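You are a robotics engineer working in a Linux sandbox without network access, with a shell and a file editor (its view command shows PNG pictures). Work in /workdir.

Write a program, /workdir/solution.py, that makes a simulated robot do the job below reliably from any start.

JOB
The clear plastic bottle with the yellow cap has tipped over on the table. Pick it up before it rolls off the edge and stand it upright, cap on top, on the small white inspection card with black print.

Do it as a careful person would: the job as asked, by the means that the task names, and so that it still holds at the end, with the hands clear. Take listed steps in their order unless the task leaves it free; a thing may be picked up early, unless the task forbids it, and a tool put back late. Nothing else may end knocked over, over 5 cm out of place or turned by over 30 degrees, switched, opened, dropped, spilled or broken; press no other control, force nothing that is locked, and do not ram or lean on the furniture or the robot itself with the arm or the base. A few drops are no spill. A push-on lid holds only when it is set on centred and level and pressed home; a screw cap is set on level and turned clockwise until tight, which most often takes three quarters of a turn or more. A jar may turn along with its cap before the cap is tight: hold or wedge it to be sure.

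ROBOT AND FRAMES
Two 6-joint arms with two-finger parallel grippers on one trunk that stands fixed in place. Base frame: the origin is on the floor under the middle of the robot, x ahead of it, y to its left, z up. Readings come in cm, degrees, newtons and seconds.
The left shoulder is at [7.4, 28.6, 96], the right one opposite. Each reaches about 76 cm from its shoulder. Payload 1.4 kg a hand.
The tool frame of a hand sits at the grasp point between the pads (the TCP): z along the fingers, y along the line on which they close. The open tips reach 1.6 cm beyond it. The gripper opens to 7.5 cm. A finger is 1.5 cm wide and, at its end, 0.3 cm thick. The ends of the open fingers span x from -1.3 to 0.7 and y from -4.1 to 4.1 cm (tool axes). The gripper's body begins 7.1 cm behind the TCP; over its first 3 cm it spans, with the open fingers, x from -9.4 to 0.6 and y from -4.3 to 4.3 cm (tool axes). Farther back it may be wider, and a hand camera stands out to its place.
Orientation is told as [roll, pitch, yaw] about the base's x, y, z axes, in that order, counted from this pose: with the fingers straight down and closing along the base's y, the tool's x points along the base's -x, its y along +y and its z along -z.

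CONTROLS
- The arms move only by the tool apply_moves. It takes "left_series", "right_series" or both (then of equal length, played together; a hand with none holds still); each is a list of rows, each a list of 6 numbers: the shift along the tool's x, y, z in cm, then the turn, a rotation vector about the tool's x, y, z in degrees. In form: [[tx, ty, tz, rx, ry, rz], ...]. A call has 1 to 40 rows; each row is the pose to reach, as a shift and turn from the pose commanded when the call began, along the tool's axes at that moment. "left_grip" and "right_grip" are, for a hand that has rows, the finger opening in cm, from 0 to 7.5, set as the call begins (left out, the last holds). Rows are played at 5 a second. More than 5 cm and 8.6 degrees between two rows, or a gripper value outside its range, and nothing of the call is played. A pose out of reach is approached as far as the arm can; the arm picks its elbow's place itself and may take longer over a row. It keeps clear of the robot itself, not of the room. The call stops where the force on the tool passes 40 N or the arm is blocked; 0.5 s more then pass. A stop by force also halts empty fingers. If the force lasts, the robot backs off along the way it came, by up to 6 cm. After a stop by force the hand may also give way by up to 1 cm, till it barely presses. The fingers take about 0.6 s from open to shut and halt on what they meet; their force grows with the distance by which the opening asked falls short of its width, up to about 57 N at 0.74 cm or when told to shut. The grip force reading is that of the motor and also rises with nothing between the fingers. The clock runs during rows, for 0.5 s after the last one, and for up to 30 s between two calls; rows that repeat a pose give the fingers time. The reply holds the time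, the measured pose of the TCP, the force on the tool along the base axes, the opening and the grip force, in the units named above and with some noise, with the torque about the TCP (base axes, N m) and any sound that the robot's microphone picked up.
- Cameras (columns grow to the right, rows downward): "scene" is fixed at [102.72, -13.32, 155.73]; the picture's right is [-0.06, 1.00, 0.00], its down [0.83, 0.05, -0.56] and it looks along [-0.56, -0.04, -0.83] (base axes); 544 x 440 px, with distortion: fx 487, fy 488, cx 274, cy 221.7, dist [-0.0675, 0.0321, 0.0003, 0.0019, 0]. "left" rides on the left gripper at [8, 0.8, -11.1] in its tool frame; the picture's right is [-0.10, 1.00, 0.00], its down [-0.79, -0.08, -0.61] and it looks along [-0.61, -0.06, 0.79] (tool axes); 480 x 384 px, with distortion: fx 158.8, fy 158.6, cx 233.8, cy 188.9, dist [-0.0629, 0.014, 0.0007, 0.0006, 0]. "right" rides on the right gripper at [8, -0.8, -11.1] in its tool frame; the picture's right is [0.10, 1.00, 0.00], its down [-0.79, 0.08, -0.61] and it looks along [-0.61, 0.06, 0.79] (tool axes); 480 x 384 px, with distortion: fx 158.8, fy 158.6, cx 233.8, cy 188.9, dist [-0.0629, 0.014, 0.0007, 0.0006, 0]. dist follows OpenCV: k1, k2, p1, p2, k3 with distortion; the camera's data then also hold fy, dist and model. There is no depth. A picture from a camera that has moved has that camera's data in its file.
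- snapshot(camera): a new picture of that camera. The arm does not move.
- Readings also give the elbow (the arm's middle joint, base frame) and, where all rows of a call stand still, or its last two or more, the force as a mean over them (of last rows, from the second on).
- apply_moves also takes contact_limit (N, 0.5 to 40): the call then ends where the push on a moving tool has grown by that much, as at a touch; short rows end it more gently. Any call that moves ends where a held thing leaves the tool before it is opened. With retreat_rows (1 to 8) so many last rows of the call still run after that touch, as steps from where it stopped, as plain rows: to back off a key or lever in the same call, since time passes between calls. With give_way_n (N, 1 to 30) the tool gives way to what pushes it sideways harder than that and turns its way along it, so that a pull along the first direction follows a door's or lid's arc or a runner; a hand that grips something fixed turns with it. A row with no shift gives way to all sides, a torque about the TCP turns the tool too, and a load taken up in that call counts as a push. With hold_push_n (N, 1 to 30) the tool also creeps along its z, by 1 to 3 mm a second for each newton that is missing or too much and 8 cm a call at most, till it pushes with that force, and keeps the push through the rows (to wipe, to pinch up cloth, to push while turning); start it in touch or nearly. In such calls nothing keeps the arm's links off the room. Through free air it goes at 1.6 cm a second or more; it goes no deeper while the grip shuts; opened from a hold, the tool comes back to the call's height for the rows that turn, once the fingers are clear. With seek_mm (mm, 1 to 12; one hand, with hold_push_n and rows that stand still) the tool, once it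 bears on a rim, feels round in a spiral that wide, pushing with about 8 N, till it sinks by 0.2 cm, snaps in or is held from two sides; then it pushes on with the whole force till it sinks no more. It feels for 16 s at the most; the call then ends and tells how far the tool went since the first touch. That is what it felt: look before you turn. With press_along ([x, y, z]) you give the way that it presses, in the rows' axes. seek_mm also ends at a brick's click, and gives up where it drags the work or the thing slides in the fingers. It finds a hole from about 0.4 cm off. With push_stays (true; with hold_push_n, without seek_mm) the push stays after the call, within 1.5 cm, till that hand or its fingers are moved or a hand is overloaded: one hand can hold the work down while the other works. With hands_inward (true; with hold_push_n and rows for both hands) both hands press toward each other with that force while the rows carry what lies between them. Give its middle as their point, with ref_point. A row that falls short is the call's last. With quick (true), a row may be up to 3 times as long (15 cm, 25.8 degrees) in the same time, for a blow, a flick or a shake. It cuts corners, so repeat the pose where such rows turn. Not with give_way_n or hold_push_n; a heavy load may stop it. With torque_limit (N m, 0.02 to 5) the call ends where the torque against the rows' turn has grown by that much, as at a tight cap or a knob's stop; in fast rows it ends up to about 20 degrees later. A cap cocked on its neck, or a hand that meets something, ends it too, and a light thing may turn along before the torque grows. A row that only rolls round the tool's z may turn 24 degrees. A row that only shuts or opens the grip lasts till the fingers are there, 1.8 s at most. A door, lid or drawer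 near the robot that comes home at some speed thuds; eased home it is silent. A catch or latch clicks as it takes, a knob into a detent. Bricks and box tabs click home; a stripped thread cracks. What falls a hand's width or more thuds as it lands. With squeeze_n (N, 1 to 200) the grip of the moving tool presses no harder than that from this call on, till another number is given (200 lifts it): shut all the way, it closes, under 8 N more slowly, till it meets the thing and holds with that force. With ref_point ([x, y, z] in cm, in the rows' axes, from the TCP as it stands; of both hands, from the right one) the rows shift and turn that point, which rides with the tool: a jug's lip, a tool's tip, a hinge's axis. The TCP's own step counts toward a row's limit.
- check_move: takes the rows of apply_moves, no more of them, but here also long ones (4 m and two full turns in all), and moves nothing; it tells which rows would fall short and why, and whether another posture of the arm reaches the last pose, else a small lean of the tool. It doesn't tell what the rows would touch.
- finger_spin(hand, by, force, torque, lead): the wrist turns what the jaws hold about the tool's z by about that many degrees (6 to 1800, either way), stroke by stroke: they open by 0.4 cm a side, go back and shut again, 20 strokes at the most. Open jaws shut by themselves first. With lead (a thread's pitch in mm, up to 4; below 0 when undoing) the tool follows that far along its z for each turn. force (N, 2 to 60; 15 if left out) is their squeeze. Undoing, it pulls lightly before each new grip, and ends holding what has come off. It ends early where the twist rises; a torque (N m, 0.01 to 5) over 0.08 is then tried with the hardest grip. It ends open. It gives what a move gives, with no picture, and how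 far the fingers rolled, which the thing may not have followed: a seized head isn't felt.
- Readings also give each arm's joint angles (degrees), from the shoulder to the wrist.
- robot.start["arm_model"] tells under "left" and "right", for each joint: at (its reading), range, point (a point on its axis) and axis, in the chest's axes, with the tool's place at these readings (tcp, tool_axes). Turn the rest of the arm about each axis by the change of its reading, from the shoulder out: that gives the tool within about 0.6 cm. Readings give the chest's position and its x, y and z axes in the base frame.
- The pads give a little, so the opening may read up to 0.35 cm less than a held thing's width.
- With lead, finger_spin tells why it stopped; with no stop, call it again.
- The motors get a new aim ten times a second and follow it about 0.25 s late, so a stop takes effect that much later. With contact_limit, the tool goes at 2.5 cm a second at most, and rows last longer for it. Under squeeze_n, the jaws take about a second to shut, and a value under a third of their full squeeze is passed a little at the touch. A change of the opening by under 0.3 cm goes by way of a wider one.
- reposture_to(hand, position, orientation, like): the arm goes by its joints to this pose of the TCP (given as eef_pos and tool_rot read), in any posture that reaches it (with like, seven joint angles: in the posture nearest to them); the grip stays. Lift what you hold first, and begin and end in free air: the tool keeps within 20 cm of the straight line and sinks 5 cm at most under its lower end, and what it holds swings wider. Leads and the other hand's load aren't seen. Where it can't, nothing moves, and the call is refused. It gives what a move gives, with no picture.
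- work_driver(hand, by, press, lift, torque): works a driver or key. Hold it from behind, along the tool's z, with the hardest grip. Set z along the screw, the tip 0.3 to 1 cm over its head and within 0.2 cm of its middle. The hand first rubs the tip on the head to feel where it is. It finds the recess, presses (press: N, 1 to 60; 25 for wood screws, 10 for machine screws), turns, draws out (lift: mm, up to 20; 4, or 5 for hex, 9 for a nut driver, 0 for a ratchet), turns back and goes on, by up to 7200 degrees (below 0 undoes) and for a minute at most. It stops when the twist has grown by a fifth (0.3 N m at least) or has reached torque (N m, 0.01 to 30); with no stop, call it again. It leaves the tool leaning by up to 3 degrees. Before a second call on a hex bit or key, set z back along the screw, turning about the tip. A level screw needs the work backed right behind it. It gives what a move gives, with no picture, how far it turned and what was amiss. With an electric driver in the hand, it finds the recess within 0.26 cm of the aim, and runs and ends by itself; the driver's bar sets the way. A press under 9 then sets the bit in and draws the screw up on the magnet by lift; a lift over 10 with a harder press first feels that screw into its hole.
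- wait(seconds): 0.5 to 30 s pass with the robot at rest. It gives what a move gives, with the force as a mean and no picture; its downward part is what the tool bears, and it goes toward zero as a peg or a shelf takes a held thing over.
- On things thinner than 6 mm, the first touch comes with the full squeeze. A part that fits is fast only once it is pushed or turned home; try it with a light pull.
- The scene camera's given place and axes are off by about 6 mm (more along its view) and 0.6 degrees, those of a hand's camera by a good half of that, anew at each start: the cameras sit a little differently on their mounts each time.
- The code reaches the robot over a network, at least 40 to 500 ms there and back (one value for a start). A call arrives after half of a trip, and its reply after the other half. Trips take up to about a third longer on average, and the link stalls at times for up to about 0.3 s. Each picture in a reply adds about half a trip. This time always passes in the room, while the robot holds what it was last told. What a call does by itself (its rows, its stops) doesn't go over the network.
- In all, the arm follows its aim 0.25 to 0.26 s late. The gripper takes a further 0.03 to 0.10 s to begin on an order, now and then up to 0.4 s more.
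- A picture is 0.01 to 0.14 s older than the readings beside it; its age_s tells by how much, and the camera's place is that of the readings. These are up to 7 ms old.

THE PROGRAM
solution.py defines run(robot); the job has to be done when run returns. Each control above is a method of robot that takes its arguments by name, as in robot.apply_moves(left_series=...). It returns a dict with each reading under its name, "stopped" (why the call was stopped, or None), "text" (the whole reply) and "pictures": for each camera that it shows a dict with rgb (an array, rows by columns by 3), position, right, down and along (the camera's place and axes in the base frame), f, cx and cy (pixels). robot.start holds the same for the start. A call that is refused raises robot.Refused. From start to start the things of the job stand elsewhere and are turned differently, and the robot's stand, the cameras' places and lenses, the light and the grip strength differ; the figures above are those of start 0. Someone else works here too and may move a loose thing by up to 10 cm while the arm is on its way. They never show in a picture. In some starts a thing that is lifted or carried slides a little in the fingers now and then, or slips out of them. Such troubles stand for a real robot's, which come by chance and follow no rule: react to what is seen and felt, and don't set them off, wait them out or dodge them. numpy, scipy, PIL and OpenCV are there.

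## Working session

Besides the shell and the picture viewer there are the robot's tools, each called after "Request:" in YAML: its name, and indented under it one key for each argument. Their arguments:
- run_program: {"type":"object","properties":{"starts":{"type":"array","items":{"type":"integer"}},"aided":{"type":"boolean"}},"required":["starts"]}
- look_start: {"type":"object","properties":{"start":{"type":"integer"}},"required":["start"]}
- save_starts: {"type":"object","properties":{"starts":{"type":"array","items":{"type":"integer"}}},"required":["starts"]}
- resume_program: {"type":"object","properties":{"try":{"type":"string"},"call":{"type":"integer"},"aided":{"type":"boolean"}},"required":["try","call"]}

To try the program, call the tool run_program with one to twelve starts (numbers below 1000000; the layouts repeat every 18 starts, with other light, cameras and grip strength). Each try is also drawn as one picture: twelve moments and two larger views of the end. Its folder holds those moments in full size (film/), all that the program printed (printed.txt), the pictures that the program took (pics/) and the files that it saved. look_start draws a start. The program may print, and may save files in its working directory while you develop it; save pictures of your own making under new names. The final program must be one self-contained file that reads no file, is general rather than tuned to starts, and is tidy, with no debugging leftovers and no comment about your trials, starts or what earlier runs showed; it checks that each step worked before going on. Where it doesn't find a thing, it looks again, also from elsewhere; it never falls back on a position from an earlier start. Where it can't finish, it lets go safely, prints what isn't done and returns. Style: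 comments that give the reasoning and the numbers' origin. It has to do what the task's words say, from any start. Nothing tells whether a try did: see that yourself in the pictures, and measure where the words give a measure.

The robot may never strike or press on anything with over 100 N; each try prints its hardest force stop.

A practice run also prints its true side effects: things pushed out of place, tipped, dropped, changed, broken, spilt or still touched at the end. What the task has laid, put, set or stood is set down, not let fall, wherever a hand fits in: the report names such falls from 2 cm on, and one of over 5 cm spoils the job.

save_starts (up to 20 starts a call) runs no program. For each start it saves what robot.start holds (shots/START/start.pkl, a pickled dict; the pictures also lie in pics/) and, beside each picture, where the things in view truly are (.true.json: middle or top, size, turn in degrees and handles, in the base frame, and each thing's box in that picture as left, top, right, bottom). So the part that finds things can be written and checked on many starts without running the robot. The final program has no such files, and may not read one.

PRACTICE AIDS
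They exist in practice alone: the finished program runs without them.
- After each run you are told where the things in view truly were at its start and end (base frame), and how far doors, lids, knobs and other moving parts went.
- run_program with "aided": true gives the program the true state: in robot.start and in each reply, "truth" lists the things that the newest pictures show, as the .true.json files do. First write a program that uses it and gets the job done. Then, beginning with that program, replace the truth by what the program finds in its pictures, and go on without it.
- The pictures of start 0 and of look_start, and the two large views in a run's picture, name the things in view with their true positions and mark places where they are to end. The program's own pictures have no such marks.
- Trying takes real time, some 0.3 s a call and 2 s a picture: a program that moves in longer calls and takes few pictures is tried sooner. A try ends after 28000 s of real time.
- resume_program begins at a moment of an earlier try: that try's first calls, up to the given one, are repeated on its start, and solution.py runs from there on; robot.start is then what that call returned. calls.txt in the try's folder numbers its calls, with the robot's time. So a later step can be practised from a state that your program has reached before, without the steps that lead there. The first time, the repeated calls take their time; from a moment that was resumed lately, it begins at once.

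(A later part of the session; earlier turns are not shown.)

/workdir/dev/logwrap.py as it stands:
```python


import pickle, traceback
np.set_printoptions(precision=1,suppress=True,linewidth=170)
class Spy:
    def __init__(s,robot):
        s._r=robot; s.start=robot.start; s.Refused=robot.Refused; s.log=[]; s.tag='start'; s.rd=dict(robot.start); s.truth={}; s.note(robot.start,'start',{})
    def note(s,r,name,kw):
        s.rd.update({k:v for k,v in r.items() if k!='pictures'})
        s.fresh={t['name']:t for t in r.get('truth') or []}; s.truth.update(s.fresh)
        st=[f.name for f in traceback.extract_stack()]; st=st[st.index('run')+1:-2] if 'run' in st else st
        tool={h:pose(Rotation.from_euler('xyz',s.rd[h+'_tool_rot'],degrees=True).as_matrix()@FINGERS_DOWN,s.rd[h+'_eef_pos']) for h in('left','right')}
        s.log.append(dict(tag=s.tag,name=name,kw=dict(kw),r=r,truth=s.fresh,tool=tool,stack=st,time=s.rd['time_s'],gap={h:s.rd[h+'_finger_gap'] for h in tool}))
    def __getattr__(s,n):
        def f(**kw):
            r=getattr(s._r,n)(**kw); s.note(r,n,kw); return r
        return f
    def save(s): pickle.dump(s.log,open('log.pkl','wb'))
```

```bash
cd /workdir/dev; head -c 29000 p4_job.py
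```

```text
# ---------------------------------------------------------------------------
# Choosing grips and poses
# ---------------------------------------------------------------------------
# Heights above the bottle's foot. The first hand grips as near the balance as its reach
# allows; the second 1 cm clear of the first one's fingers, and still on the straight part.
BALANCE, FOOT_GRIPS, BODY_GRIP = 6.5, (2.5, 3.0, 4.0, 5.0), 7.8
# With the bottle upright the fingers then point 25 degrees down: the hand's
# camera stays 3 cm above the table and the arm loses little of its reach.
STAND_SLANT = 115.0
SLIP_ROOM = 3.5     # about as far as a bottle rolls that slips out of a slow hand
LOOK_BACK = 10.0    # from this far behind its grip a hand's camera sees the whole bottle


def combinations(*choices):
    """Every combination of the choices, as one flat array for each."""
    return [grid.ravel() for grid in np.meshgrid(*(np.asarray(c, float) for c in choices), indexing="ij")]


def round_axis(axis, side, degrees):
    """The direction `side`, turned about `axis`."""
    return dot(turn(np.asarray(degrees)[..., None] * axis), np.asarray(side)[..., None, :])


def is_upright(bottle):
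    return bottle.axis[2] > 0.7


def on_table(bottle):
    """The bottle as it must rest on the table, without a camera's errors in height and tilt."""
    if is_upright(bottle):
        return Bottle([*bottle.foot[:2], TABLE_Z], UP)
    return Bottle([*bottle.foot[:2], TABLE_Z + RADIUS], across(bottle.axis, UP))


def levelling(card):
    """The move that takes a camera's errors in height and tilt out of the card's pose."""
    axes = swing(card[:3, 2], UP)
    return pose(axes, [*card[:2, 3], CARD_Z] - axes @ card[:3, 3])


def tool_for(load, bottle, side):
    """The tool's pose that brings its load to `bottle`, with the hand toward `side`."""
    return bottle.grip(0.0, 90.0, side) @ np.linalg.inv(load.grip(0.0, 90.0, -UP))


def plan_stand(arm, card, load=None):
    """(cost, tool pose or None) to stand the bottle on the card, as near its middle as the reach allows."""
    if load is None:
        bottle = Bottle(np.zeros(3), UP)
        load = bottle.moved(np.linalg.inv(bottle.grip(BODY_GRIP, STAND_SLANT, heading(0.0))))
    x, y, spin = combinations(range(-3, 4), [-0.8, 0, 0.8], range(-20, 21, 10))
    bottles = Bottle(np.c_[x, y, 0 * x], UP).moved(card)
    tools = tool_for(load, bottles, round_axis(UP, arm.linkage.swivel - card[:3, 3], spin))
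    slack, room = arm.linkage.slack(tools), arm.headroom(levelling(card) @ tools) + max(arm.sunk, 0)
    cost = np.hypot(x / 2, 2 * y) + abs(spin) / 10 + np.maximum(6 - slack, 0) / 2
    cost[(slack < 0) | (room < 1.0)] = np.inf
    return cost.min(), tools[cost.argmin()] if np.isfinite(cost.min()) else None


def pick_pose(arm, bottle, height, slant, lean):
    """A lying bottle is gripped from above, a standing one from the shoulder's side; `lean` turns about its axis."""
    side = arm.linkage.swivel - bottle.foot if is_upright(bottle) else UP
    tools = bottle.grip(height, slant, round_axis(bottle.axis, side, lean))
    # A leaning hand grips less deeply, to keep its lower finger off the table.
    return shifted(tools, (0.03 * np.maximum(np.abs(lean) - 8, 0))[..., None] * across(UP, bottle.axis))


def look_pose(grip):
    """Behind and above a grip, so that the camera sees over the bottle's foot to the cap."""
    return shifted(backed(grip, LOOK_BACK), 6.0 * UP)


def best_pick(arm, bottle, edge, heights, slants, liked_slant):
    """(cost, (height, slant, lean)) of the best grip among the choices; the cost is infinite if none will do."""
    height, slant, lean = combinations(heights, slants, range(-32, 33, 4))
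    tools = pick_pose(arm, bottle, height, slant, lean)
    slack = np.minimum(arm.linkage.slack(tools), arm.linkage.slack(look_pose(tools)))
    centres, radii = arm.linkage.balls(pick_pose(arm, on_table(bottle), height, slant, lean), OPEN)
    room = np.hypot(np.maximum(edge - centres[..., 0], 0), np.maximum(centres[..., 2] - TABLE_Z, 0)) - radii
    # The fingers are guided by eye and may come close; parts far from them stray more.
    fingers, others = room[:, radii < 1].min(axis=1), room[:, radii >= 1].min(axis=1)
    cost = (abs(slant - liked_slant) / 15 + (lean / 12) ** 2 + (height - BALANCE) ** 2 / 5
            + np.maximum(15 - slack, 0) / 8 + np.maximum(2.5 - others, 0))
    cost[(slack < 0) | (fingers < 0.1) | (others < 1.0)] = np.inf
    best = cost.argmin()
    return cost[best], (height[best], slant[best], lean[best])


def plan_pick(arms, bottle, card, edge):
    """(cost, arm, grip, choices): to stand the bottle up, else to hand it over, else only to shift it."""
    stands = [2 * plan_stand(arm, card)[0] for arm in arms]
    plans = []
    for arm, itself, other in zip(arms, stands, stands[::-1]):
        kinds = [(40, [2.0, 3.5, 5.5, BODY_GRIP], np.r_[-155:-20:10, 25:160:10], 60)]
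        kinds.append((itself, [BODY_GRIP], [STAND_SLANT - 5, STAND_SLANT], STAND_SLANT))
        if not is_upright(bottle):
            kinds.append((10 + other, FOOT_GRIPS, range(24, 82, 3), 51))
        for extra, *choices in kinds:
            cost, grip = best_pick(arm, on_table(bottle), edge, *choices)
            plans.append((cost + extra, arm, grip, choices))
    return min(plans, key=lambda plan: plan[0])


def room_between(first, second):
    return (cdist(first[0], second[0]) - first[1][:, None] - second[1]).min()


class Strip:
    """The table's free front strip: the x of its edge, and the places on it where other things lie."""

    def __init__(self, edge, clutter):
        self.edge, self.clutter = edge, clutter

    def hazard(self, bottles):
        """By how many cm each bottle, seen from above, is too near the edge or another thing for a harmless slip."""
        spine = np.stack([bottles.at(height)[..., :2] for height in np.linspace(2, LENGTH - 2, 6)])
        apart = cdist(spine.reshape(-1, 2), self.clutter[:, :2]).min(axis=1, initial=99).reshape(spine.shape[:-1])
        return np.maximum(RADIUS + SLIP_ROOM - np.minimum(apart, spine[..., 0] - self.edge).min(axis=0), 0)

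    def overshoot(self, bottles):
        """By how many cm each bottle reaches beyond the strip's back."""
        return np.maximum(bottles.foot[..., 0], bottles.at(LENGTH)[..., 0]) - self.edge - STRIP


def plan_handover(giver, taker, strip):
    """(the giver's pose, the side from which the taker grips), or None.

    The bottle points slantwise to the taker's side, low over the table and well
    inside its edge, so that a slip is a short fall. The giver holds it from
    above; the taker comes from the robot's side, a quarter turn round the
    bottle, where the two hands are farthest apart.
    """
    inside, y, z, yaw, rise, lean, apart = combinations(
        range(1, 12), [-6, -2, 2, 6], [83, 84.5, 86, 87.5], [45, 55, 65], [10, 20, 30], [-12, 0, 12], [70, 85])
    way = giver.outward
    axis = unit(heading(-way * yaw) + np.tan(np.radians(rise))[:, None] * UP)
    bottles = Bottle(np.c_[strip.edge + inside, way * y, z], axis)
    sides = round_axis(axis, UP, way * (lean + apart))
    gives = tool_for(giver.load, bottles, round_axis(axis, UP, way * lean))
    takes = bottles.grip(BODY_GRIP, STAND_SLANT, sides)
    slack = np.min([giver.linkage.slack(gives), giver.linkage.slack(backed(gives, LOOK_BACK)),
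                    taker.linkage.slack(takes), taker.linkage.slack(backed(takes, LOOK_BACK))], axis=0)
    room = np.minimum(giver.headroom(gives, giver.load), taker.headroom(takes))
    cost = (0.8 * bottles.at(BODY_GRIP)[:, 2] - 0.4 * inside + 1.5 * strip.hazard(bottles) + yaw / 20 - apart / 15
            + np.maximum(25 - slack, 0) / 4)
    cost[(slack < 12) | (room < HEADROOM) | (strip.overshoot(bottles) > -2)] = np.inf
    for i in np.argsort(cost)[:np.isfinite(cost).sum()]:
        if room_between(giver.linkage.balls(gives[i], OPEN), taker.linkage.balls(takes[i], OPEN)) > 1.0:
            return gives[i], sides[i]
    return None


def plan_carry(arm, goal, strip):
    """A slow way for the held bottle, bowed away from the edge where that keeps it from over other things."""
    path = arm.way(arm.tool, goal, arm.load, 1.2)
    bow, peak = combinations(np.arange(0, 6.1, 0.5), [0.1, 0.25, 0.4, 0.55, 0.7])
    shapes = np.array([np.interp(np.linspace(0, 1, len(path)), [0, at, 1], [0, 1, 0]) for at in peak])
    paths = shifted(path, (bow[:, None] * np.sin(shapes * np.pi / 2))[..., None] * heading(0.0))
    bottles = arm.load.moved(paths)
    cost = np.mean(strip.hazard(bottles) ** 2, axis=1) + 0.02 * bow
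    # The first is the straight way; no other may be worse in reach, or come nearer to what stands behind the strip.
    for excess in (-arm.linkage.slack(paths), strip.overshoot(bottles)):
        cost[excess.max(axis=1) > max(excess[0].max(), 0)] = np.inf
    return paths[cost.argmin()]


def plan_put_down(arm, arms, card, strip):
    """The pose that lays the bottle on a bare part of the strip, where and how it is best picked up again."""
    x, y, yaw, lean = combinations([9, 12, 15], range(-24, 25, 6), range(-180, 180, 15), [0, -12, 12, -24, 24])
    middles = np.c_[strip.edge + x, y, np.full(len(x), TABLE_Z + RADIUS + arm.sunk)]
    bottles = Bottle(middles - LENGTH / 2 * heading(yaw), heading(yaw))
    tools = tool_for(arm.load, bottles, round_axis(bottles.axis, UP, lean))
    on_card = Strip(0.0, carry(card, np.mgrid[-4:5:4, -1:2:2, :1].reshape(3, -1).T)).hazard(bottles)
    # Lying along the edge it could roll off, lying across it cannot.
    cost = abs(lean) / 12 + 2 * abs(bottles.axis[:, 1]) + abs(yaw) / 45 + 2 * strip.hazard(bottles) + on_card
    cost[(arm.linkage.slack(tools) < 5) | (arm.headroom(tools) < 0.1 + min(arm.sunk, 0))] = np.inf
    cost[strip.overshoot(bottles) > 0] = np.inf
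    good = np.argsort(cost)[:min(np.isfinite(cost).sum(), 150)]
    if not len(good):
        return shifted(arm.tool, -arm.headroom(arm.tool, arm.load) * UP)
    return tools[min(good, key=lambda i: cost[i] + plan_pick(arms, bottles[i], card, 0.0)[0])]


def plan_card_look(arm, goal, strip):
    """A pose beside and before the standing pose, from which the held bottle does not hide the card."""
    back, aside = combinations([0, 2, 4, 6], [-7, -5, 5, 7])
    ahead = unit(across(goal[:3, 2], UP))
    tools = shifted(goal, aside[:, None] * np.cross(UP, ahead) - back[:, None] * ahead)
    tools = shifted(tools, (HEADROOM - arm.headroom(tools, arm.load))[:, None] * UP)
    cost = (2 * strip.hazard(arm.load.moved(tools)) + np.maximum(5 - arm.linkage.slack(tools), 0)
            + 0.1 * np.linalg.norm(tools[:, :3, 3] - arm.tool[:3, 3], axis=1) - 0.4 * (back + abs(aside)))
    return tools[cost.argmin()]


# ---------------------------------------------------------------------------
# The job
# ---------------------------------------------------------------------------
SCENE_SPREAD, HAND_SPREAD = (0.7, 1.5), (1.5, 4.0)    # cm and degrees by which a camera misplaces the table
MAX_SETBACKS = 8
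MAX_STEPS = 30


class Job:
    def __init__(self, robot):
        self.robot = robot
        readings = dict(robot.start)
        self.arms = [Arm(robot, side, readings) for side in ("left", "right")]
        self.card = self.edge = self.strip = None
        self.first_views = {name: self.view_of(name, picture) for name, picture in robot.start["pictures"].items()}

    def other(self, arm):
        return self.arms[1 - self.arms.index(arm)]

    def holder(self):
        return next((arm for arm in self.arms if arm.load is not None), None)

    # ----- looking -----
    def view_of(self, camera, picture):
        view = View(picture, *(np.concatenate(part) for part in zip(*(arm.balls() for arm in self.arms))))
        for arm in self.arms:
            if arm.side == camera:
                if arm.gap > OPEN - 0.2:
                    arm.mount_votes += mount_votes(view, arm.tool, arm.outward)
                if np.ndim(arm.mount_votes):
                    view.place = view.place + MOUNT_SHIFTS[arm.mount_votes.argmax()] @ view.axes
        return view

    def look(self, camera):
        return self.view_of(camera, self.robot.snapshot(camera=camera)["pictures"][camera])

    def overviews(self):
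        """Views of the table: the fixed camera's, then for as long as needed the free hands' from several places."""
        yield self.first_views.pop("scene", None) or self.look("scene"), SCENE_SPREAD
        for place in ([54, 18, 100], [52, 36, 104], [50, 4, 106]):
            for arm in self.arms:
                if arm.load is None and (self.holder() is None or place[1] > 10):
                    self.send_free(arm, pose(turn([0, -35, 0]) @ FINGERS_DOWN, np.multiply(place, [1, arm.outward, 1])))
                    yield self.look(arm.side), HAND_SPREAD

    def survey(self):
        """Find the bottle, the card and the table's edge; also tells whether the bottle stands on the card."""
        found = None
        for view, spread in self.overviews():
            bottle = find_bottle(view, spread)
            card = self.locate_card(view.behind(bottle) if bottle else view, spread)
            if bottle and card is not None and stands_on(bottle, card):
                return bottle, True
            if bottle:
                found = bottle, view
            if found and self.card is not None:
                # An upright bottle may be on the card already, and an unclear edge may show from a hand.
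                if (card is not None or not is_upright(found[0])) and (self.edge or spread == HAND_SPREAD):
                    break
        if found is None or self.card is None:
            raise Setback("the %s is not to be seen" % ("card" if found else "bottle"))
        bottle, view = found
        # With no edge in sight, the table is only known to reach as far as the things on it do.
        edge = self.edge or min(self.card[0, 3] - 7, bottle.foot[0] - 4)
        self.strip = Strip(edge, find_clutter(view, edge, bottle, self.card))
        return bottle, False

    def locate_card(self, view, spread):
        card = find_card(view, spread, self.card)
        if card is not None:
            self.card = levelling(card) @ card
            self.edge = self.edge or find_edge(view, card[0, 3] - 3)
        return card

    def find_card_again(self):
        bottle = self.holder().held()
        if all(self.locate_card(view.behind(bottle), spread) is None for view, spread in self.overviews()):
            raise Setback("the card is not to be seen")

    @staticmethod
    def see_load(arm, view, firm_spread):
        """The bottle that `arm` holds, or None. It can slide and swivel between the pads, but not toward them."""
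        fits = []
        for loose_spread in ((0.8, 5.0), (1.5, 12.0), (3.0, 20.0)):
            fits.append(fit_bottle(view, arm.held(), arm.tool[:3, 1], firm_spread, loose_spread, arm.grip_height()))
            if fits[-1][1] > 0.7:
                break
        bottle, share = max(fits, key=lambda found: found[1])
        return bottle if share > 0.5 else None

    # ----- getting out of the way -----
    def send_free(self, arm, goal):
        """Send an empty hand somewhere, after the other one has made way if need be."""
        other = self.other(arm)
        room = min(room_between(arm.linkage.balls(tool, OPEN), other.balls()) for tool in arm.way(arm.tool, goal))
        if room < 6 and other.load is None:
            self.park(other)
        arm.travel(goal)

    @staticmethod
    def park(arm):
        """Draw an empty hand back to its own side, off the table."""
        arm.travel(pose(turn([0, -15, 0]) @ FINGERS_DOWN, [34, 30 * arm.outward, 100]), within=3.0)

    def clear_away(self):
        """Open the empty hands, draw them back along their fingers and park them."""
        for arm in self.arms:
            if arm.load is None:
                if arm.gap < OPEN - 0.2:
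                    arm.open()
                if arm.tool[0, 3] > 50:
                    arm.follow(line(arm.tool, backed(arm.tool, 7.0), 1.5))
                self.park(arm)

    # ----- the steps -----
    def pick(self, bottle):
        """Grip the bottle where it rests, with two looks through the hand's camera on the way, and lift it."""
        edge, surveyed = self.edge or 0.0, bottle
        cost, arm, grip, choices = plan_pick(self.arms, bottle, self.card, edge)
        if not np.isfinite(cost):
            raise Setback("the bottle lies where no hand can grip it")
        self.send_free(arm, look_pose(pick_pose(arm, on_table(bottle), *grip)))
        firm = heading(0.0) if is_upright(bottle) else UP
        view = self.look(arm.side)
        bottle, share = fit_bottle(view, on_table(bottle), firm, (1.2, 3.5), (1.7, 5.0), grip[0])
        if share < 0.65:
            raise Setback("the bottle is no longer where it was seen")
        # The bottle ties this arm's readings to the table, and its camera shows what the bottle hid before.
        arm.sunk, by = (bottle.at(grip[0]) - on_table(bottle).at(grip[0]))[2], bottle.foot - surveyed.foot
        near = find_clutter(view, self.strip.edge + by[0], bottle, shifted(self.card, by), TABLE_Z + arm.sunk)
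        self.strip = Strip(self.strip.edge + by[0], np.r_[self.strip.clutter + by, near])
        cost, better = best_pick(arm, bottle, edge, *choices)
        if np.isfinite(cost):
            grip = better
        arm.move(shifted(backed(pick_pose(arm, bottle, *grip), 5.5), 1.5 * across(UP, bottle.axis)), 1.5, 0.8)
        bottle, share = fit_bottle(self.look(arm.side), bottle, firm, (0.5, 1.5), (0.7, 2.5), grip[0])
        if share < 0.6:
            raise Setback("the bottle is no longer before the fingers")
        arm.move(pick_pose(arm, bottle, *grip))
        if not arm.shut(bottle):
            raise Setback("the fingers missed the bottle")
        arm.follow(line(arm.tool, shifted(arm.tool, HEADROOM * UP), 1.0))

    def hand_over(self, giver, plan):
        """Pass the bottle to the other hand, which finds it with its own camera."""
        taker = self.other(giver)
        for _ in range(3):
            offer, side = plan
            giver.follow(plan_carry(giver, offer, self.strip))
            taker.travel(shifted(backed(giver.held().grip(BODY_GRIP, STAND_SLANT, side), LOOK_BACK), UP))
            bottle = self.see_load(giver, self.look(taker.side), (1.0, 4.0))
            if bottle is None:
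                raise Setback("the %s hand does not see the bottle it is offered" % taker.side)
            take = bottle.grip(BODY_GRIP, STAND_SLANT, side)
            if taker.headroom(take) > 1.0 and taker.linkage.slack(take) > 0:
                break
            giver.take_as_held(bottle)      # it has sunk in the fingers: offer it anew
            plan = plan_handover(giver, taker, self.strip) or plan
        else:
            raise Setback("the bottle cannot be brought within the %s hand's reach" % taker.side)
        taker.move(backed(take, 5.5), 1.5)
        bottle, share = fit_bottle(self.look(taker.side), bottle, giver.tool[:3, 1], (0.5, 2.0), (0.7, 4.0), BODY_GRIP)
        if share < 0.5:
            raise Setback("the offered bottle is no longer before the fingers")
        taker.move(bottle.grip(BODY_GRIP, STAND_SLANT, side))
        if not taker.shut(bottle):
            raise Setback("the %s hand missed the offered bottle" % taker.side)
        taker.sunk = giver.sunk + (taker.held().at(giver.grip_height()) - giver.held().at(giver.grip_height()))[2]
        giver.open()
        self.clear_away()

    @staticmethod
    def touch_down(arm, goal):
        """Lower the bottle until the hand stays behind its command, which shows that the table bears it."""
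        for deeper in (0.3, 0.9, 1.5, 2.1, 2.7):
            arm.follow(line(arm.tool, shifted(goal, -deeper * UP), 0.35, 1.0))
            if arm.tool[2, 3] - (goal[2, 3] - deeper) > 0.55:
                # Pressing has bent the wrist and tilted the bottle: ease off at the height that was found.
                arm.follow(line(arm.tool, shifted(goal, (arm.tool - goal)[2, 3] * UP), 0.35, 1.0), resting=True)
                return
        raise Setback("the table was not felt under the bottle")

    def aim_at_card(self, arm, spread):
        """See bottle and card in one picture, so that the arm's errors cancel; the pose that joins them, or None."""
        view = self.look(arm.side)
        bottle = self.see_load(arm, view, (0.3, 1.5))
        if bottle is None:
            raise Setback("the bottle is not to be seen in the %s hand" % arm.side)
        arm.load = bottle.moved(np.linalg.inv(arm.tool))
        card, share = fit(view.behind(bottle), self.card, pose(np.eye(3), arm.tool[:3, 3]), np.array(spread))
        if share < 0.75:
            return None
        self.card = card
        return plan_stand(arm, card, arm.load)[1]

    def stand(self, arm):
        """Stand the held bottle on the card, let go and draw back; tells whether it is seen to stand there."""
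        goal = plan_stand(arm, self.card, arm.load)[1]
        arm.follow(plan_carry(arm, plan_card_look(arm, goal, self.strip), self.strip))
        goal = self.aim_at_card(arm, (1.5, 1.5, 0.8, 3.0, 3.0, 3.0))
        if goal is not None:
            arm.move(shifted(goal, 1.8 * UP), 0.8)
            goal = self.aim_at_card(arm, (0.4, 0.4, 0.4, 1.0, 1.0, 1.0))
        if goal is None:
            self.find_card_again()
            raise Setback("the card is no longer where it was seen")
        self.touch_down(arm, goal)
        bottle = self.let_go(arm)
        view = self.look(arm.side)
        bottle, bottle_share = fit_bottle(view, bottle, arm.tool[:3, 1], (1.0, 3.0), (1.0, 3.0))
        card, card_share = fit(view.behind(bottle), self.card, self.card, np.array([1.0, 1.0, 0.5, 1.5, 1.5, 4.0]))
        return bottle_share > 0.6 and card_share > 0.65 and stands_on(bottle, card)

    def let_go(self, arm):
        """Open, and draw back with the bottle midway between the fingers, as it may settle to one side."""
        bottle, height = arm.held(), arm.grip_height()
        arm.open()
        seen, share = fit_bottle(self.look(arm.side), bottle, arm.tool[:3, 1], (0.5, 3.0), (0.6, 3.0), height)
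        start = arm.tool
        if share > 0.6:
            bottle = seen
            start = shifted(start, np.clip(dot(seen.at(height) - start[:3, 3], start[:3, 1]), -0.8, 0.8) * start[:3, 1])
        clear = backed(start, 5.0)
        arm.follow(np.concatenate([line(arm.tool, start, 0.3), line(start, clear, 0.8),
                                   line(clear, backed(start, LOOK_BACK + 2))]))
        return bottle

    def put_down(self, arm):
        """Put the bottle back on the table, to grip it afresh."""
        goal = plan_put_down(arm, self.arms, self.card, self.strip)
        arm.follow(plan_carry(arm, shifted(goal, HEADROOM * UP), self.strip))
        self.touch_down(arm, goal)
        self.let_go(arm)
        self.park(arm)

    def step(self):
        """Do what comes next in the present state; tells whether the job is done."""
        arm = self.holder()
        if arm is None:
            bottle, done = self.survey()
            if done:
                return True
            self.pick(bottle)
        elif plan_stand(arm, self.card, arm.load)[1] is not None:
            return self.stand(arm)
        else:
            taker = self.other(arm)
            plan = plan_stand(taker, self.card)[1] is not None and plan_handover(arm, taker, self.strip)
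            if plan:
                self.hand_over(arm, plan)
            else:
                self.put_down(arm)
        return False

    def work(self):
        setbacks, tidy = 0, True
        for _ in range(MAX_STEPS):
            try:
                if not tidy:
                    tidy = True
                    self.clear_away()
                if self.step():
                    return True
            except (Setback, self.robot.Refused) as trouble:
                print("Setback: %s." % trouble)
                setbacks, tidy = setbacks + 1, False
                if setbacks >= MAX_SETBACKS:
                    break
        return False

    def finish(self):
        """Leave nothing in the hands and the hands clear of everything."""
        try:
            self.clear_away()
            if self.holder() is not None:
                self.put_down(self.holder())
        except (Setback, self.robot.Refused) as trouble:
            print("The hands could not be cleared away: %s." % trouble)


def stands_on(bottle, card):
    """Upright, with the flat of its foot (2.2 cm in radius) on the card, to within 0.4 cm."""
    foot = carry(np.linalg.inv(card), bottle.foot[None])[0]
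    return bool(angle(bottle.axis, card[:3, 2]) < 12 and np.all(abs(foot[:2]) < CARD_SIZE / 2 - 1.8))


def run(robot):
    job = Job(robot)
    done = job.work()
    job.finish()
    print("The bottle stands on the card." if done else "Not done: the bottle does not stand on the card.")
```

```bash
cd /workdir/dev; tail -c +29001 p4_job.py; cat build.sh inj.sh inject.py
```

```text
cd /workdir/dev; cat p1_geom.py p2_arm.py p3_vision.py $(ls p4_job.py 2>/dev/null) > sol.py
if [ "$1" = final ]; then cp sol.py ../solution.py; else cat sol.py logwrap.py devtail.py $2 > ../solution.py; fi
cd /workdir/dev; sh build.sh dev inject.py; echo "TESTS='$1'.split(','); SEED=${2:-0}" >> ../solution.py

# practice only: faults put in on purpose to exercise the recovery paths
import zlib
_run2=run
def run(robot):
    rng=np.random.default_rng(zlib.crc32(robot.start['pictures']['scene']['rgb'].tobytes())+SEED)
    test=TESTS[rng.integers(len(TESTS))]; once=[True]; keep={k:getattr(Job,k) for k in('survey','touch_down','step','aim_at_card')}; fol=Arm.follow
    by=heading(rng.uniform(0,360))*rng.uniform(3,10); part=rng.uniform(.3,1)
    print('TEST',test,by[:2] if test in('bottle','card') else round(part,2))
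    def first():
        was=once[0]; once[0]=False; return was
    def survey(self):
        b,done=keep['survey'](self)
        if test=='bottle' and first(): b=Bottle(b.foot+by*[-1 if by[0]>2 else 1,1,1],b.axis)
        if test=='card' and first(): self.card=shifted(self.card,by*[-1 if self.card[0,3]+by[0]>76 else 1,1,1])
        return b,done
    def touch_down(arm,goal):
        if test=='beside' and first():
            goal=shifted(goal,np.array([0,-11.5,0])); arm.move(shifted(goal,2*UP))
        return keep['touch_down'](arm,goal)
    def follow(self,path,resting=False):
        if self.load is not None and len(path)>15 and test==self.side and first():
            n=int(len(path)*part); fol(self,path[:n]); load=self.load; self.load=None
            self.send(np.array([self.aim]*3),grip=6.6); self.send(np.array([self.aim]*3),grip=0.0); self.load=load; path=path[n-1:]
        return fol(self,path,resting)
    def step(self):
        if test=='put' and self.holder() is not None and first(): self.put_down(self.holder()); return False
        return keep['step'](self)
    Job.survey=survey; Job.touch_down=staticmethod(touch_down); Job.step=step; Arm.follow=follow
    try: _run2(robot)
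    finally:
        Job.survey=keep['survey']; Job.touch_down=staticmethod(keep['touch_down']); Job.step=keep['step']; Arm.follow=fol
```

```bash
cd /workdir/dev; cat logwrap.py devtail.py tl.py ft.py; ls ../runs/013_start13; cat ../runs/013_start13/printed.txt | tail -40; python tl.py 013_start13
```

```text
import pickle, traceback
np.set_printoptions(precision=1,suppress=True,linewidth=170)
class Spy:
    def __init__(s,robot):
        s._r=robot; s.start=robot.start; s.Refused=robot.Refused; s.log=[]; s.tag='start'; s.rd=dict(robot.start); s.truth={}; s.note(robot.start,'start',{})
    def note(s,r,name,kw):
        s.rd.update({k:v for k,v in r.items() if k!='pictures'})
        s.fresh={t['name']:t for t in r.get('truth') or []}; s.truth.update(s.fresh)
        st=[f.name for f in traceback.extract_stack()]; st=st[st.index('run')+1:-2] if 'run' in st else st
        tool={h:pose(Rotation.from_euler('xyz',s.rd[h+'_tool_rot'],degrees=True).as_matrix()@FINGERS_DOWN,s.rd[h+'_eef_pos']) for h in('left','right')}
        s.log.append(dict(tag=s.tag,name=name,kw=dict(kw),r=r,truth=s.fresh,tool=tool,stack=st,time=s.rd['time_s'],gap={h:s.rd[h+'_finger_gap'] for h in tool}))
    def __getattr__(s,n):
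        def f(**kw):
            r=getattr(s._r,n)(**kw); s.note(r,n,kw); return r
        return f
    def save(s): pickle.dump(s.log,open('log.pkl','wb'))

_run=run; _fit=fit; FITS=[]
def fit(view,guess,pivot,spread):
    t,s=_fit(view,guess,pivot,spread); st=[f.name for f in traceback.extract_stack()][-5:-1]
    FITS.append(dict(i=len(SPY.log)-1,share=s,stack=st,place=view.place,thing=(t.foot,t.axis) if isinstance(t,Bottle) else t,guess=(guess.foot,guess.axis) if isinstance(t,Bottle) else guess))
    return t,s
def run(robot):
    global SPY
    SPY=Spy(robot); FITS.clear()
    try: _run(SPY)
    finally: SPY.save(); pickle.dump(FITS,open('fits.pkl','wb'))
import sys,pickle,numpy as np
from p1_geom import *
np.set_printoptions(precision=1,suppress=True,linewidth=170)
L=pickle.load(open(f'/workdir/runs/{sys.argv[1]}/log.pkl','rb'))
a,b=(int(sys.argv[2]),int(sys.argv[3])) if len(sys.argv)>2 else (0,999); last={}
for i,e in enumerate(L):
    t=e['truth']; B=t.get('cleaner bottle'); h='left' if 'left_series' in e['kw'] else 'right'; ch=''
    for n in('pen','inspection card'):
        if n in t:
            if n in last and np.abs(np.subtract(last[n],t[n]['centre'])).max()>.25: ch+=f" {n[-4:]}->{t[n]['centre']}"
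            last[n]=t[n]['centre']
    if not a<=i<=b: continue
    nm=e['tag'] if e['tag']!='start' else '/'.join(x for x in e['stack'] if x not in('send','follow','work','attempt','_run','run'))
    if e['name']!='apply_moves': print(i,nm,e['name'],list(e['kw'].values())[:1] if e['name']!='check_move' else '',B and e['name']=='wait' and (B['centre'],B['yaw'],B['tilt']) or '',ch); continue
    print(i,nm,h[0],e['time'],len(e['kw'][h+'_series']),e['tool'][h][:3,3],'gap',e['gap'][h],B and (B['centre'],B['yaw'],B['tilt']),B and carry(np.linalg.inv(e['tool'][h]),np.array([B['centre']]))[0],ch,(e['r']['stopped'] or '')[:70],[v for k,v in e['r'].items() if 'sound' in k or 'heard' in k] or '')
import sys,pickle,numpy as np
import sol as S
from common import *
np.set_printoptions(precision=2,suppress=True,linewidth=190)
def fits(run):
    L=pickle.load(open(f'/workdir/runs/{run}/log.pkl','rb')); F=pickle.load(open(f'/workdir/runs/{run}/fits.pkl','rb'))
    for f in F:
        e=L[f['i']]; e['L']=L; e['i']=f['i']; f['e']=e
        f['t']=S.Bottle(*f['thing']) if isinstance(f['thing'],tuple) else f['thing']
        f['g']=S.Bottle(*f['guess']) if isinstance(f['thing'],tuple) else f['guess']
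        f['cam']=e['kw'].get('camera','scene'); f['p']=e['r']['pictures'][f['cam']]
    return L,F
if __name__=='__main__':
    L,F=fits(sys.argv[1]); a,b=(int(sys.argv[2]),int(sys.argv[3])) if len(sys.argv)>2 else (0,999); ims=[]
    for f in F:
        if not a<=f['i']<=b: continue
        t,g,p,e=f['t'],f['g'],f['p'],f['e']; ax=np.array([p['right'],p['down'],p['along']])
        if 'find' in ''.join(f['stack']) and f['share']<.55: continue
        d=(t.foot,t.axis,'from',g.foot) if isinstance(t,S.Bottle) else (t[:3,3],t[:3,2],'from',g[:3,3])
        print(f['i'],f['cam'],'/'.join(f['stack'][-2:]),round(f['share'],2),*d,'mount',ax@(f['place']-p['position']))
        v=mkview(S,L[0]['r'],p,e['tool'],e['gap']); v.place=f['place']
        ims.append(draw(S,v,[t],k=2,size=160,flip=f['cam']!='scene',text=f"{f['i']} {f['cam']} {f['share']:.2f}"))
    tile(ims,4)
calls.txt
film
film.png
fits.pkl
log.pkl
pics
printed.txt
solution.py
TEST beside 0.9
Setback: the bottle cannot be brought within the right hand's reach.
Setback: the card is no longer where it was seen.
Setback: the card is not to be seen.
The bottle stands on the card.
0  start []  
1 step/step/pick/send_free/travel l 6.0 20 [60.1  2.  90.5] gap 7.49 ([72.8, 0.9, 78.8], -90.0, 91) [ 3.1  0.4 17. ]   
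2 step/step/pick/look snapshot ['left']  
3 step/step/pick/move l 8.0 5 [62.8 -0.4 84.9] gap 7.49 ([72.8, 0.9, 78.8], -90.0, 91) [ 0.6  1.4 11.7]   
4 step/step/pick/look snapshot ['left']  
5 step/step/pick/move l 10.5 7 [67.1 -0.3 80.7] gap 7.49 ([72.8, 0.9, 78.8], -90.0, 91) [-1.   1.3  5.9]   
6 step/step/pick/shut l 12.5 4 [67.2 -0.3 80.6] gap 5.59 ([72.8, 0.6, 78.8], -88.0, 91) [-1.1  0.9  5.8]   
7 step/step/pick l 14.1 4 [67.1 -0.3 83.7] gap 5.59 ([72.7, 0.6, 81.6], -88.0, 91) [-0.8  0.9  5.9]   
8 step/step/hand_over l 20.0 25 [68.4 -1.7 87.7] gap 5.55 ([71.2, -5.6, 86.1], -150.0, 84) [-0.1  0.3  5. ]   
9 step/step/hand_over/travel r 23.6 15 [ 63.8 -13.   89. ] gap 7.48 ([71.3, -5.6, 86.2], -150.0, 84) [-0.5 -3.4 10.3]   
10 step/step/hand_over/look snapshot ['right']  
11 step/step/hand_over l 25.6 4 [68.2 -1.9 86.6] gap 5.55 ([71.0, -6.0, 85.2], -150.0, 81) [-0.1  0.3  5.1]   
12 step/step/hand_over/travel r 27.2 5 [ 63.8 -12.2  87.7] gap 7.48 ([71.0, -6.0, 85.3], -150.0, 81) [-1.5 -0.7  9.6]   
13 step/step/hand_over/look snapshot ['right']  
14 step/step/hand_over l 29.2 4 [68.1 -2.2 86.7] gap 5.55 ([71.0, -6.0, 85.0], -151.0, 84) [0.2 0.5 5. ]   
15 step/step/hand_over/travel r 30.4 3 [ 63.5 -12.1  87.3] gap 7.48 ([71.0, -6.1, 85.0], -151.0, 84) [-1.7 -0.5  9.7]   
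16 step/step/hand_over/look snapshot ['right']  
17 clear_away r 32.6 5 [ 59.  -17.4  88.6] gap 7.48 ([71.0, -6.1, 85.0], -151.0, 84) [-1.7 -0.5 16.7]   
18 clear_away/park/travel r 35.9 13 [ 33.8 -30.  100.3] gap 7.48 ([71.0, -6.1, 85.1], -151.0, 84) [-31.8  23.8  24.6]   
19 step/step/hand_over l 37.5 4 [68.  -2.4 87. ] gap 5.55 ([71.0, -6.4, 85.5], -150.0, 82) [0.2 0.5 5.2]   
20 step/step/hand_over/travel r 41.1 15 [ 63.6 -12.1  87.5] gap 7.48 ([71.0, -6.4, 85.5], -150.0, 82) [-1.9 -0.3  9.4]   
21 step/step/hand_over/look snapshot ['right']  
22 step/step/hand_over/move r 43.2 5 [68.4 -8.2 86.2] gap 7.48 ([71.0, -6.4, 85.6], -150.0, 82) [-0.9 -0.1  3.1]   
23 step/step/hand_over/look snapshot ['right']  
24 step/step/hand_over/move r 45.5 6 [71.3 -4.3 85.3] gap 7.48 ([71.2, -6.2, 85.6], -150.0, 82) [-1.1 -0.1 -1.6]   
25 step/step/hand_over/shut r 47.2 4 [71.4 -4.2 85.5] gap 5.58 ([71.2, -6.1, 85.6], -150.0, 82) [-1.  -0.3 -1.6]   
26 step/step/hand_over/open l 48.4 2 [68.4 -2.4 87.6] gap 7.51 ([71.1, -6.1, 85.1], -150.0, 82) [1.3 0.1 5.1]   
27 step/step/hand_over/clear_away l 50.2 5 [64.8  3.5 89.4] gap 7.51 ([71.1, -6.1, 85.0], -150.0, 82) [ 1.4  0.1 12.2]   
28 step/step/hand_over/clear_away/park/travel l 54.2 17 [ 33.9  30.  100.2] gap 7.51 ([71.0, -6.1, 85.0], -150.0, 82) [-31.8 -36.1  24.4]   
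29 step/step/stand r 61.4 32 [ 68.8 -16.6  89.6] gap 5.58 ([68.0, -17.0, 90.3], -142.0, 2) [-0.3 -0.3 -1. ]   
30 step/step/stand/aim_at_card/look snapshot ['right']  
31 step/step/stand/move r 65.0 13 [ 75.3 -23.   86.6] gap 5.54 ([74.3, -23.2, 87.3], -139.0, 1) [-0.3 -0.1 -1.2]   
32 step/step/stand/aim_at_card/look snapshot ['right']  
33 step/step/stand/touch_down/move r 68.6 12 [ 75.7 -34.9  86.7] gap 5.54 ([74.6, -35.0, 87.3], -140.0, 4) [-0.2 -0.  -1.2]   
34 step/step/stand/touch_down/touch_down r 70.8 8 [ 75.4 -34.9  84.2] gap 5.54 ([74.4, -35.0, 84.9], -140.0, 3) [-0.3 -0.  -1.2]   
35 step/step/stand/touch_down/touch_down r 71.9 2 [ 75.7 -34.9  84.2] gap 5.54 ([74.6, -35.1, 84.9], -140.0, 4) [-0.2 -0.1 -1.3]   
36 step/step/stand/touch_down/touch_down r 72.7 1 [ 75.6 -35.   84.3] gap 5.54 ([74.5, -35.1, 84.9], -140.0, 3) [-0.1 -0.  -1.3]   
37 step/step/stand/let_go/open r 74.4 2 [ 75.6 -34.9  84.2] gap 7.45 ([75.0, -35.0, 84.8], -140.0, 0) [-0.4 -0.1 -0.8]   
38 step/step/stand/let_go/look snapshot ['right']  
39 step/step/stand/let_go r 77.9 12 [ 64.5 -35.8  88.3] gap 7.45 ([75.0, -35.0, 84.8], -140.0, 0) [-0.3 -0.2 11.1]   
40 step/step/stand/look snapshot ['right']  
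41 step/step/survey/survey/overviews/look snapshot ['scene']  
42 step/step/pick/send_free/travel r 81.2 5 [ 67.  -33.8  93.8] gap 7.45 ([75.0, -35.0, 84.8], -140.0, 0) [ 4.7 -0.7 11.2]   
43 step/step/pick/look snapshot ['right']  
44 step/step/pick/move r 83.5 6 [ 70.6 -34.7  86.2] gap 7.45 ([75.0, -35.0, 84.8], -140.0, 0) [-0.6  0.   4.6]   
45 step/step/pick/look snapshot ['right']  
46 step/step/pick/move r 85.7 6 [ 75.4 -35.1  84. ] gap 7.45 ([75.0, -35.0, 84.8], -140.0, 0) [-0.6  0.  -0.7]   
47 step/step/pick/shut r 87.4 4 [ 75.4 -35.1  84. ] gap 5.52 ([75.1, -35.1, 84.8], -140.0, 0) [-0.6 -0.  -0.6]   
48 step/step/pick r 89.6 5 [ 75.7 -35.1  88. ] gap 4.97 ([75.1, -35.1, 85.2], -139.0, 1) [2.8 0.1 0.6]   
49 step/step/stand r 94.1 19 [ 69.3 -16.7  87.6] gap 4.97 ([68.8, -17.0, 84.9], -130.0, 2) [ 2.7 -0.3  0.6]  card->[75.0, -14.2, 76.1]  
50 step/step/stand/aim_at_card/look snapshot ['right']  
51 step/step/stand/find_card_again/<genexpr>/overviews/look snapshot ['scene']  
52 step/step/stand/find_card_again/<genexpr>/overviews/send_free/travel l 97.7 10 [ 54.2  18.  100.1] gap 7.51 ([68.8, -17.0, 84.9], -130.0, 2) [ -3.1 -34.9  21. ]   
53 step/step/stand/find_card_again/<genexpr>/overviews/look snapshot ['left']  
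54 clear_away l 99.7 5 [ 50.1  18.  106. ] gap 7.51 ([68.8, -17.0, 84.9], -130.0, 2) [ -3.2 -34.8  28.3]   
55 clear_away/park/travel l 102.2 9 [ 33.9  30.2 100.3] gap 7.51 ([68.8, -17.0, 84.9], -130.0, 2) [-29.5 -47.4  23.9]   
56 step/step/stand r 104.5 8 [ 71.6 -12.   91.3] gap 2.89 ([70.3, -12.5, 85.0], -127.0, 6) [ 6.5 -0.3 -0.5]  card->[76.2, -12.3, 76.1]  
57 step/step/stand/aim_at_card/look snapshot ['right']  
58 step/step/stand/find_card_again/<genexpr>/overviews/look snapshot ['scene']  
59 step/step/stand/find_card_again/<genexpr>/overviews/send_free/travel l 108.1 10 [ 54.2  17.9 100.2] gap 7.51 ([70.3, -12.5, 85.0], -127.0, 6) [ -4.2 -30.3  21.8]   
60 step/step/stand/find_card_again/<genexpr>/overviews/look snapshot ['left']  
61 step/step/stand/find_card_again/<genexpr>/overviews/send_free/travel l 111.2 9 [ 52.   36.2 104.2] gap 7.51 ([70.4, -12.5, 85.0], -127.0, 6) [ -3.9 -48.8  26.1]   
62 step/step/stand/find_card_again/<genexpr>/overviews/look snapshot ['left']  
63 clear_away l 113.6 5 [ 47.9  36.3 109.9] gap 7.51 ([70.4, -12.4, 85.0], -127.0, 6) [ -3.6 -48.8  33.2]   
64 clear_away/park/travel l 116.1 9 [ 33.9  30.  100.2] gap 7.51 ([70.4, -12.4, 85.0], -127.0, 6) [-31.1 -42.2  24.7]   
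65 step/step/put_down r 124.7 38 [ 66.  -18.6  83.1] gap 2.91 ([66.1, -12.5, 82.6], 164.0, 71) [ 6.1  0.1 -0.4]   
66 step/step/put_down/touch_down/touch_down r 127.4 10 [ 67.  -18.1  81.2] gap 2.91 ([67.2, -12.0, 81.1], 164.0, 74) [ 6.   0.1 -0.5]   
67 step/step/put_down/touch_down/touch_down r 128.8 4 [ 66.2 -18.3  81.6] gap 2.91 ([66.4, -12.2, 81.3], 164.0, 73) [ 6.1  0.1 -0.4]   
68 step/step/put_down/let_go/open r 130.7 2 [ 66.  -18.4  81.8] gap 7.5 ([66.6, -13.2, 78.9], 171.0, 90) [ 5.6 -0.6  2.2]   
69 step/step/put_down/let_go/look snapshot ['right']  
70 step/step/put_down/let_go r 134.2 12 [ 60.9 -17.   92.2] gap 7.5 ([66.6, -13.2, 78.9], 171.0, 90) [ 5.7 -0.  13.8]   
71 step/step/put_down/park/travel r 137.8 15 [ 33.8 -29.9 100.1] gap 7.5 ([66.6, -13.2, 78.9], 171.0, 90) [-26.2  16.6  29.1]   
72 step/step/survey/survey/overviews/look snapshot ['scene']  
73 step/step/pick/send_free/travel r 142.7 16 [ 63.9 -15.2  93.9] gap 7.5 ([66.6, -13.2, 78.9], 171.0, 90) [-4.2 -3.  14.5]   
74 step/step/pick/look snapshot ['right']  
75 step/step/pick/move r 144.9 6 [ 64.6 -13.9  85.3] gap 7.5 ([66.6, -13.2, 78.9], 171.0, 90) [-1.9 -0.4  6.5]   
76 step/step/pick/look snapshot ['right']  
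77 step/step/pick/move r 147.4 7 [ 66.6 -11.7  79.4] gap 7.5 ([66.6, -13.2, 78.9], 171.0, 90) [-1.5  0.  -0.1]   
78 step/step/pick/shut r 149.0 4 [ 66.6 -11.7  79.4] gap 5.55 ([66.8, -13.2, 78.9], 171.0, 90) [-1.6  0.2 -0.1]   
79 step/step/pick r 150.5 4 [ 66.9 -11.8  82.6] gap 5.55 ([67.1, -13.2, 81.9], 171.0, 90) [-1.6  0.1  0.1]   
80 step/step/stand r 159.2 40 [68.4 -6.  86.7] gap 5.51 ([69.0, -6.4, 87.1], -125.0, 6) [-0.6 -0.5  0.3]   
81 step/step/stand r 160.4 3 [68.3 -5.7 86.4] gap 5.51 ([68.8, -5.9, 86.7], -121.0, 1) [-0.4 -0.4  0.3]   
82 step/step/stand/aim_at_card/look snapshot ['right']  
83 step/step/stand/move r 164.1 13 [ 75.2 -12.1  86.9] gap 5.51 ([75.6, -12.0, 87.3], -121.0, 2) [-0.6 -0.   0.2]   
84 step/step/stand/aim_at_card/look snapshot ['right']  
85 step/step/stand/touch_down/touch_down r 166.7 8 [ 75.4 -12.4  84.7] gap 5.51 ([75.8, -12.3, 85.1], -121.0, 4) [-0.5 -0.   0.2]   
86 step/step/stand/touch_down/touch_down r 167.9 3 [ 75.5 -12.4  84.6] gap 5.51 ([75.9, -12.3, 85.1], -121.0, 4) [-0.6 -0.   0.2]   
87 step/step/stand/touch_down/touch_down r 168.8 1 [ 75.5 -12.4  84.7] gap 5.51 ([75.8, -12.3, 85.1], -121.0, 4) [-0.5  0.   0.2]   
88 step/step/stand/let_go/open r 170.0 2 [ 75.5 -12.4  84.8] gap 7.5 ([76.4, -12.3, 85.0], -121.0, 0) [-0.5 -0.1  0.8]   
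89 step/step/stand/let_go/look snapshot ['right']  
90 step/step/stand/let_go r 173.5 12 [ 64.7 -15.2  89.7] gap 7.5 ([76.4, -12.3, 85.0], -121.0, 0) [-0.3  0.  13. ]   
91 step/step/stand/look snapshot ['right']  
92 finish/clear_away/park/travel l 175.1 3 [33.9 30.  99.8] gap 7.51 ([76.4, -12.3, 85.0], -121.0, 0) [-37.4 -42.4  24.9]   
93 finish/clear_away r 176.8 5 [ 58.4 -16.6  92.6] gap 7.5 ([76.4, -12.3, 85.0], -121.0, 0) [-0.1 -0.1 20. ]   
94 finish/clear_away/park/travel r 179.8 12 [ 34.  -30.  100.2] gap 7.5 ([76.4, -12.3, 85.0], -121.0, 0) [-36.8  17.5  26.2]   
```

```bash
cd /workdir/dev; python ft.py 013_start13 9 22; python ft.py 013_start13 49 63; cat fv.py; python fv.py 013_start13 50 51 53 57
```

```text
10 right see_load/fit_bottle 0.79 [68.    3.2  84.96] [ 0.49 -0.86  0.13] from [66.78  2.   86.94] mount [-0.  -0.  -0.6]
13 right see_load/fit_bottle 0.72 [68.27  3.31 83.45] [ 0.47 -0.87  0.16] from [66.76  2.23 83.43] mount [ 0.   0.1 -0.6]
16 right see_load/fit_bottle 0.72 [68.4   3.48 83.52] [ 0.46 -0.88  0.12] from [66.58  2.22 83.19] mount [-0.   0.1 -0.6]
21 right see_load/fit_bottle 0.72 [68.23  2.96 83.79] [ 0.46 -0.88  0.15] from [66.53  2.19 83.31] mount [ 0.   0.1 -0.6]
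50 right see_load/fit_bottle 0.58 [ 68.96 -16.71  78.56] [0.05 0.   1.  ] from [ 69.48 -16.69  79.76] mount [-0.   0.1 -0.6]
50 right see_load/fit_bottle 0.61 [ 68.54 -16.74  78.45] [0.2  0.02 0.98] from [ 69.48 -16.69  79.76] mount [-0.   0.1 -0.6]
50 right see_load/fit_bottle 0.61 [ 68.33 -16.82  78.52] [0.22 0.02 0.97] from [ 69.48 -16.69  79.76] mount [-0.   0.1 -0.6]
50 right stand/aim_at_card 0.0 [ 75.55 -22.85  76.2 ] [-0. -0.  1.] from [ 75.55 -22.85  76.2 ] mount [-0.   0.1 -0.6]
53 left locate_card/find_card 0.88 [ 78.88 -17.46  76.73] [-0.09  0.07  0.99] from [ 79.  -18.   76.2] mount [ 0.3 -0.2  0.2]
57 right see_load/fit_bottle 0.45 [ 71.83 -11.35  81.78] [ 0.15 -0.    0.99] from [ 73.35 -11.7   82.32] mount [ 0.   0.1 -0.6]
57 right see_load/fit_bottle 0.5 [ 70.12 -12.25  82.04] [0.25 0.04 0.97] from [ 73.35 -11.7   82.32] mount [ 0.   0.1 -0.6]
57 right see_load/fit_bottle 0.52 [ 70.1  -12.25  82.05] [0.26 0.04 0.97] from [ 73.35 -11.7   82.32] mount [ 0.   0.1 -0.6]
57 right stand/aim_at_card 0.34 [ 82.2  -16.3   79.67] [-0.15  0.04  0.99] from [ 78.88 -17.46  76.2 ] mount [ 0.   0.1 -0.6]
60 left locate_card/find_card 0.7 [ 81.11 -15.57  76.  ] [-0.04 -0.    1.  ] from [ 81.  -16.   76.2] mount [ 0.3 -0.2  0.2]
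60 left locate_card/find_card 0.55 [ 78.91 -15.39  74.91] [-0.05 -0.03  1.  ] from [ 79.  -17.   76.2] mount [ 0.3 -0.2  0.2]
60 left locate_card/find_card 0.7 [ 81.47 -15.89  75.78] [-0.05  0.01  1.  ] from [ 81.  -17.   76.2] mount [ 0.3 -0.2  0.2]
60 left locate_card/find_card 0.68 [ 80.27 -15.21  76.32] [-0.07 -0.05  1.  ] from [ 78.88 -17.46  76.2 ] mount [ 0.3 -0.2  0.2]
62 left locate_card/find_card 0.78 [ 88.44 -48.73  76.07] [ 0.01 -0.02  1.  ] from [ 88.  -49.   76.2] mount [ 0.3 -0.2  0.2]
62 left locate_card/find_card 0.65 [ 78.68 -13.15  76.67] [-0.05  0.02  1.  ] from [ 79.  -13.   76.2] mount [ 0.3 -0.2  0.2]
62 left locate_card/find_card 0.89 [ 88.24 -47.87  76.21] [ 0.02 -0.04  1.  ] from [ 88.  -48.   76.2] mount [ 0.3 -0.2  0.2]
62 left locate_card/find_card 0.83 [ 87.76 -47.68  76.55] [ 0.02 -0.02  1.  ] from [ 87.  -48.   76.2] mount [ 0.3 -0.2  0.2]
from ft import *
L,F=fits(sys.argv[1]); ims=[]
for i in map(int,sys.argv[2:]):
    e=L[i]; cam=e['kw'].get('camera','scene'); p=e['r']['pictures'][cam]; v=mkview(S,L[0]['r'],p,e['tool'],e['gap']); fs=[f for f in F if f['i']==i]
    if fs: v.place=fs[0]['place']
    k=1.33; im=cv2.resize(p['rgb'],None,fx=k,fy=k,interpolation=cv2.INTER_CUBIC); w=v
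    for f in fs:
        P,n,_,real=S.edges_near(v if isinstance(f['t'],S.Bottle) else w,f['t'],3)
        if isinstance(f['t'],S.Bottle): w=v.behind(f['t'])
        for q,r in zip(v.project(P),real): cv2.circle(im,tuple(((q+.5)*k-.5).round().astype(int)),2,(0,255,255) if r else (255,0,255),-1)
    im=cv2.resize(im if cam=='scene' else np.ascontiguousarray(im[::-1,::-1]),(640,512)); cv2.putText(im,f'{i} {cam} '+' '.join(f"{f['share']:.2f}" for f in fs),(3,14),0,.5,(0,255,0)); ims.append(im)
tile(ims,2)
```

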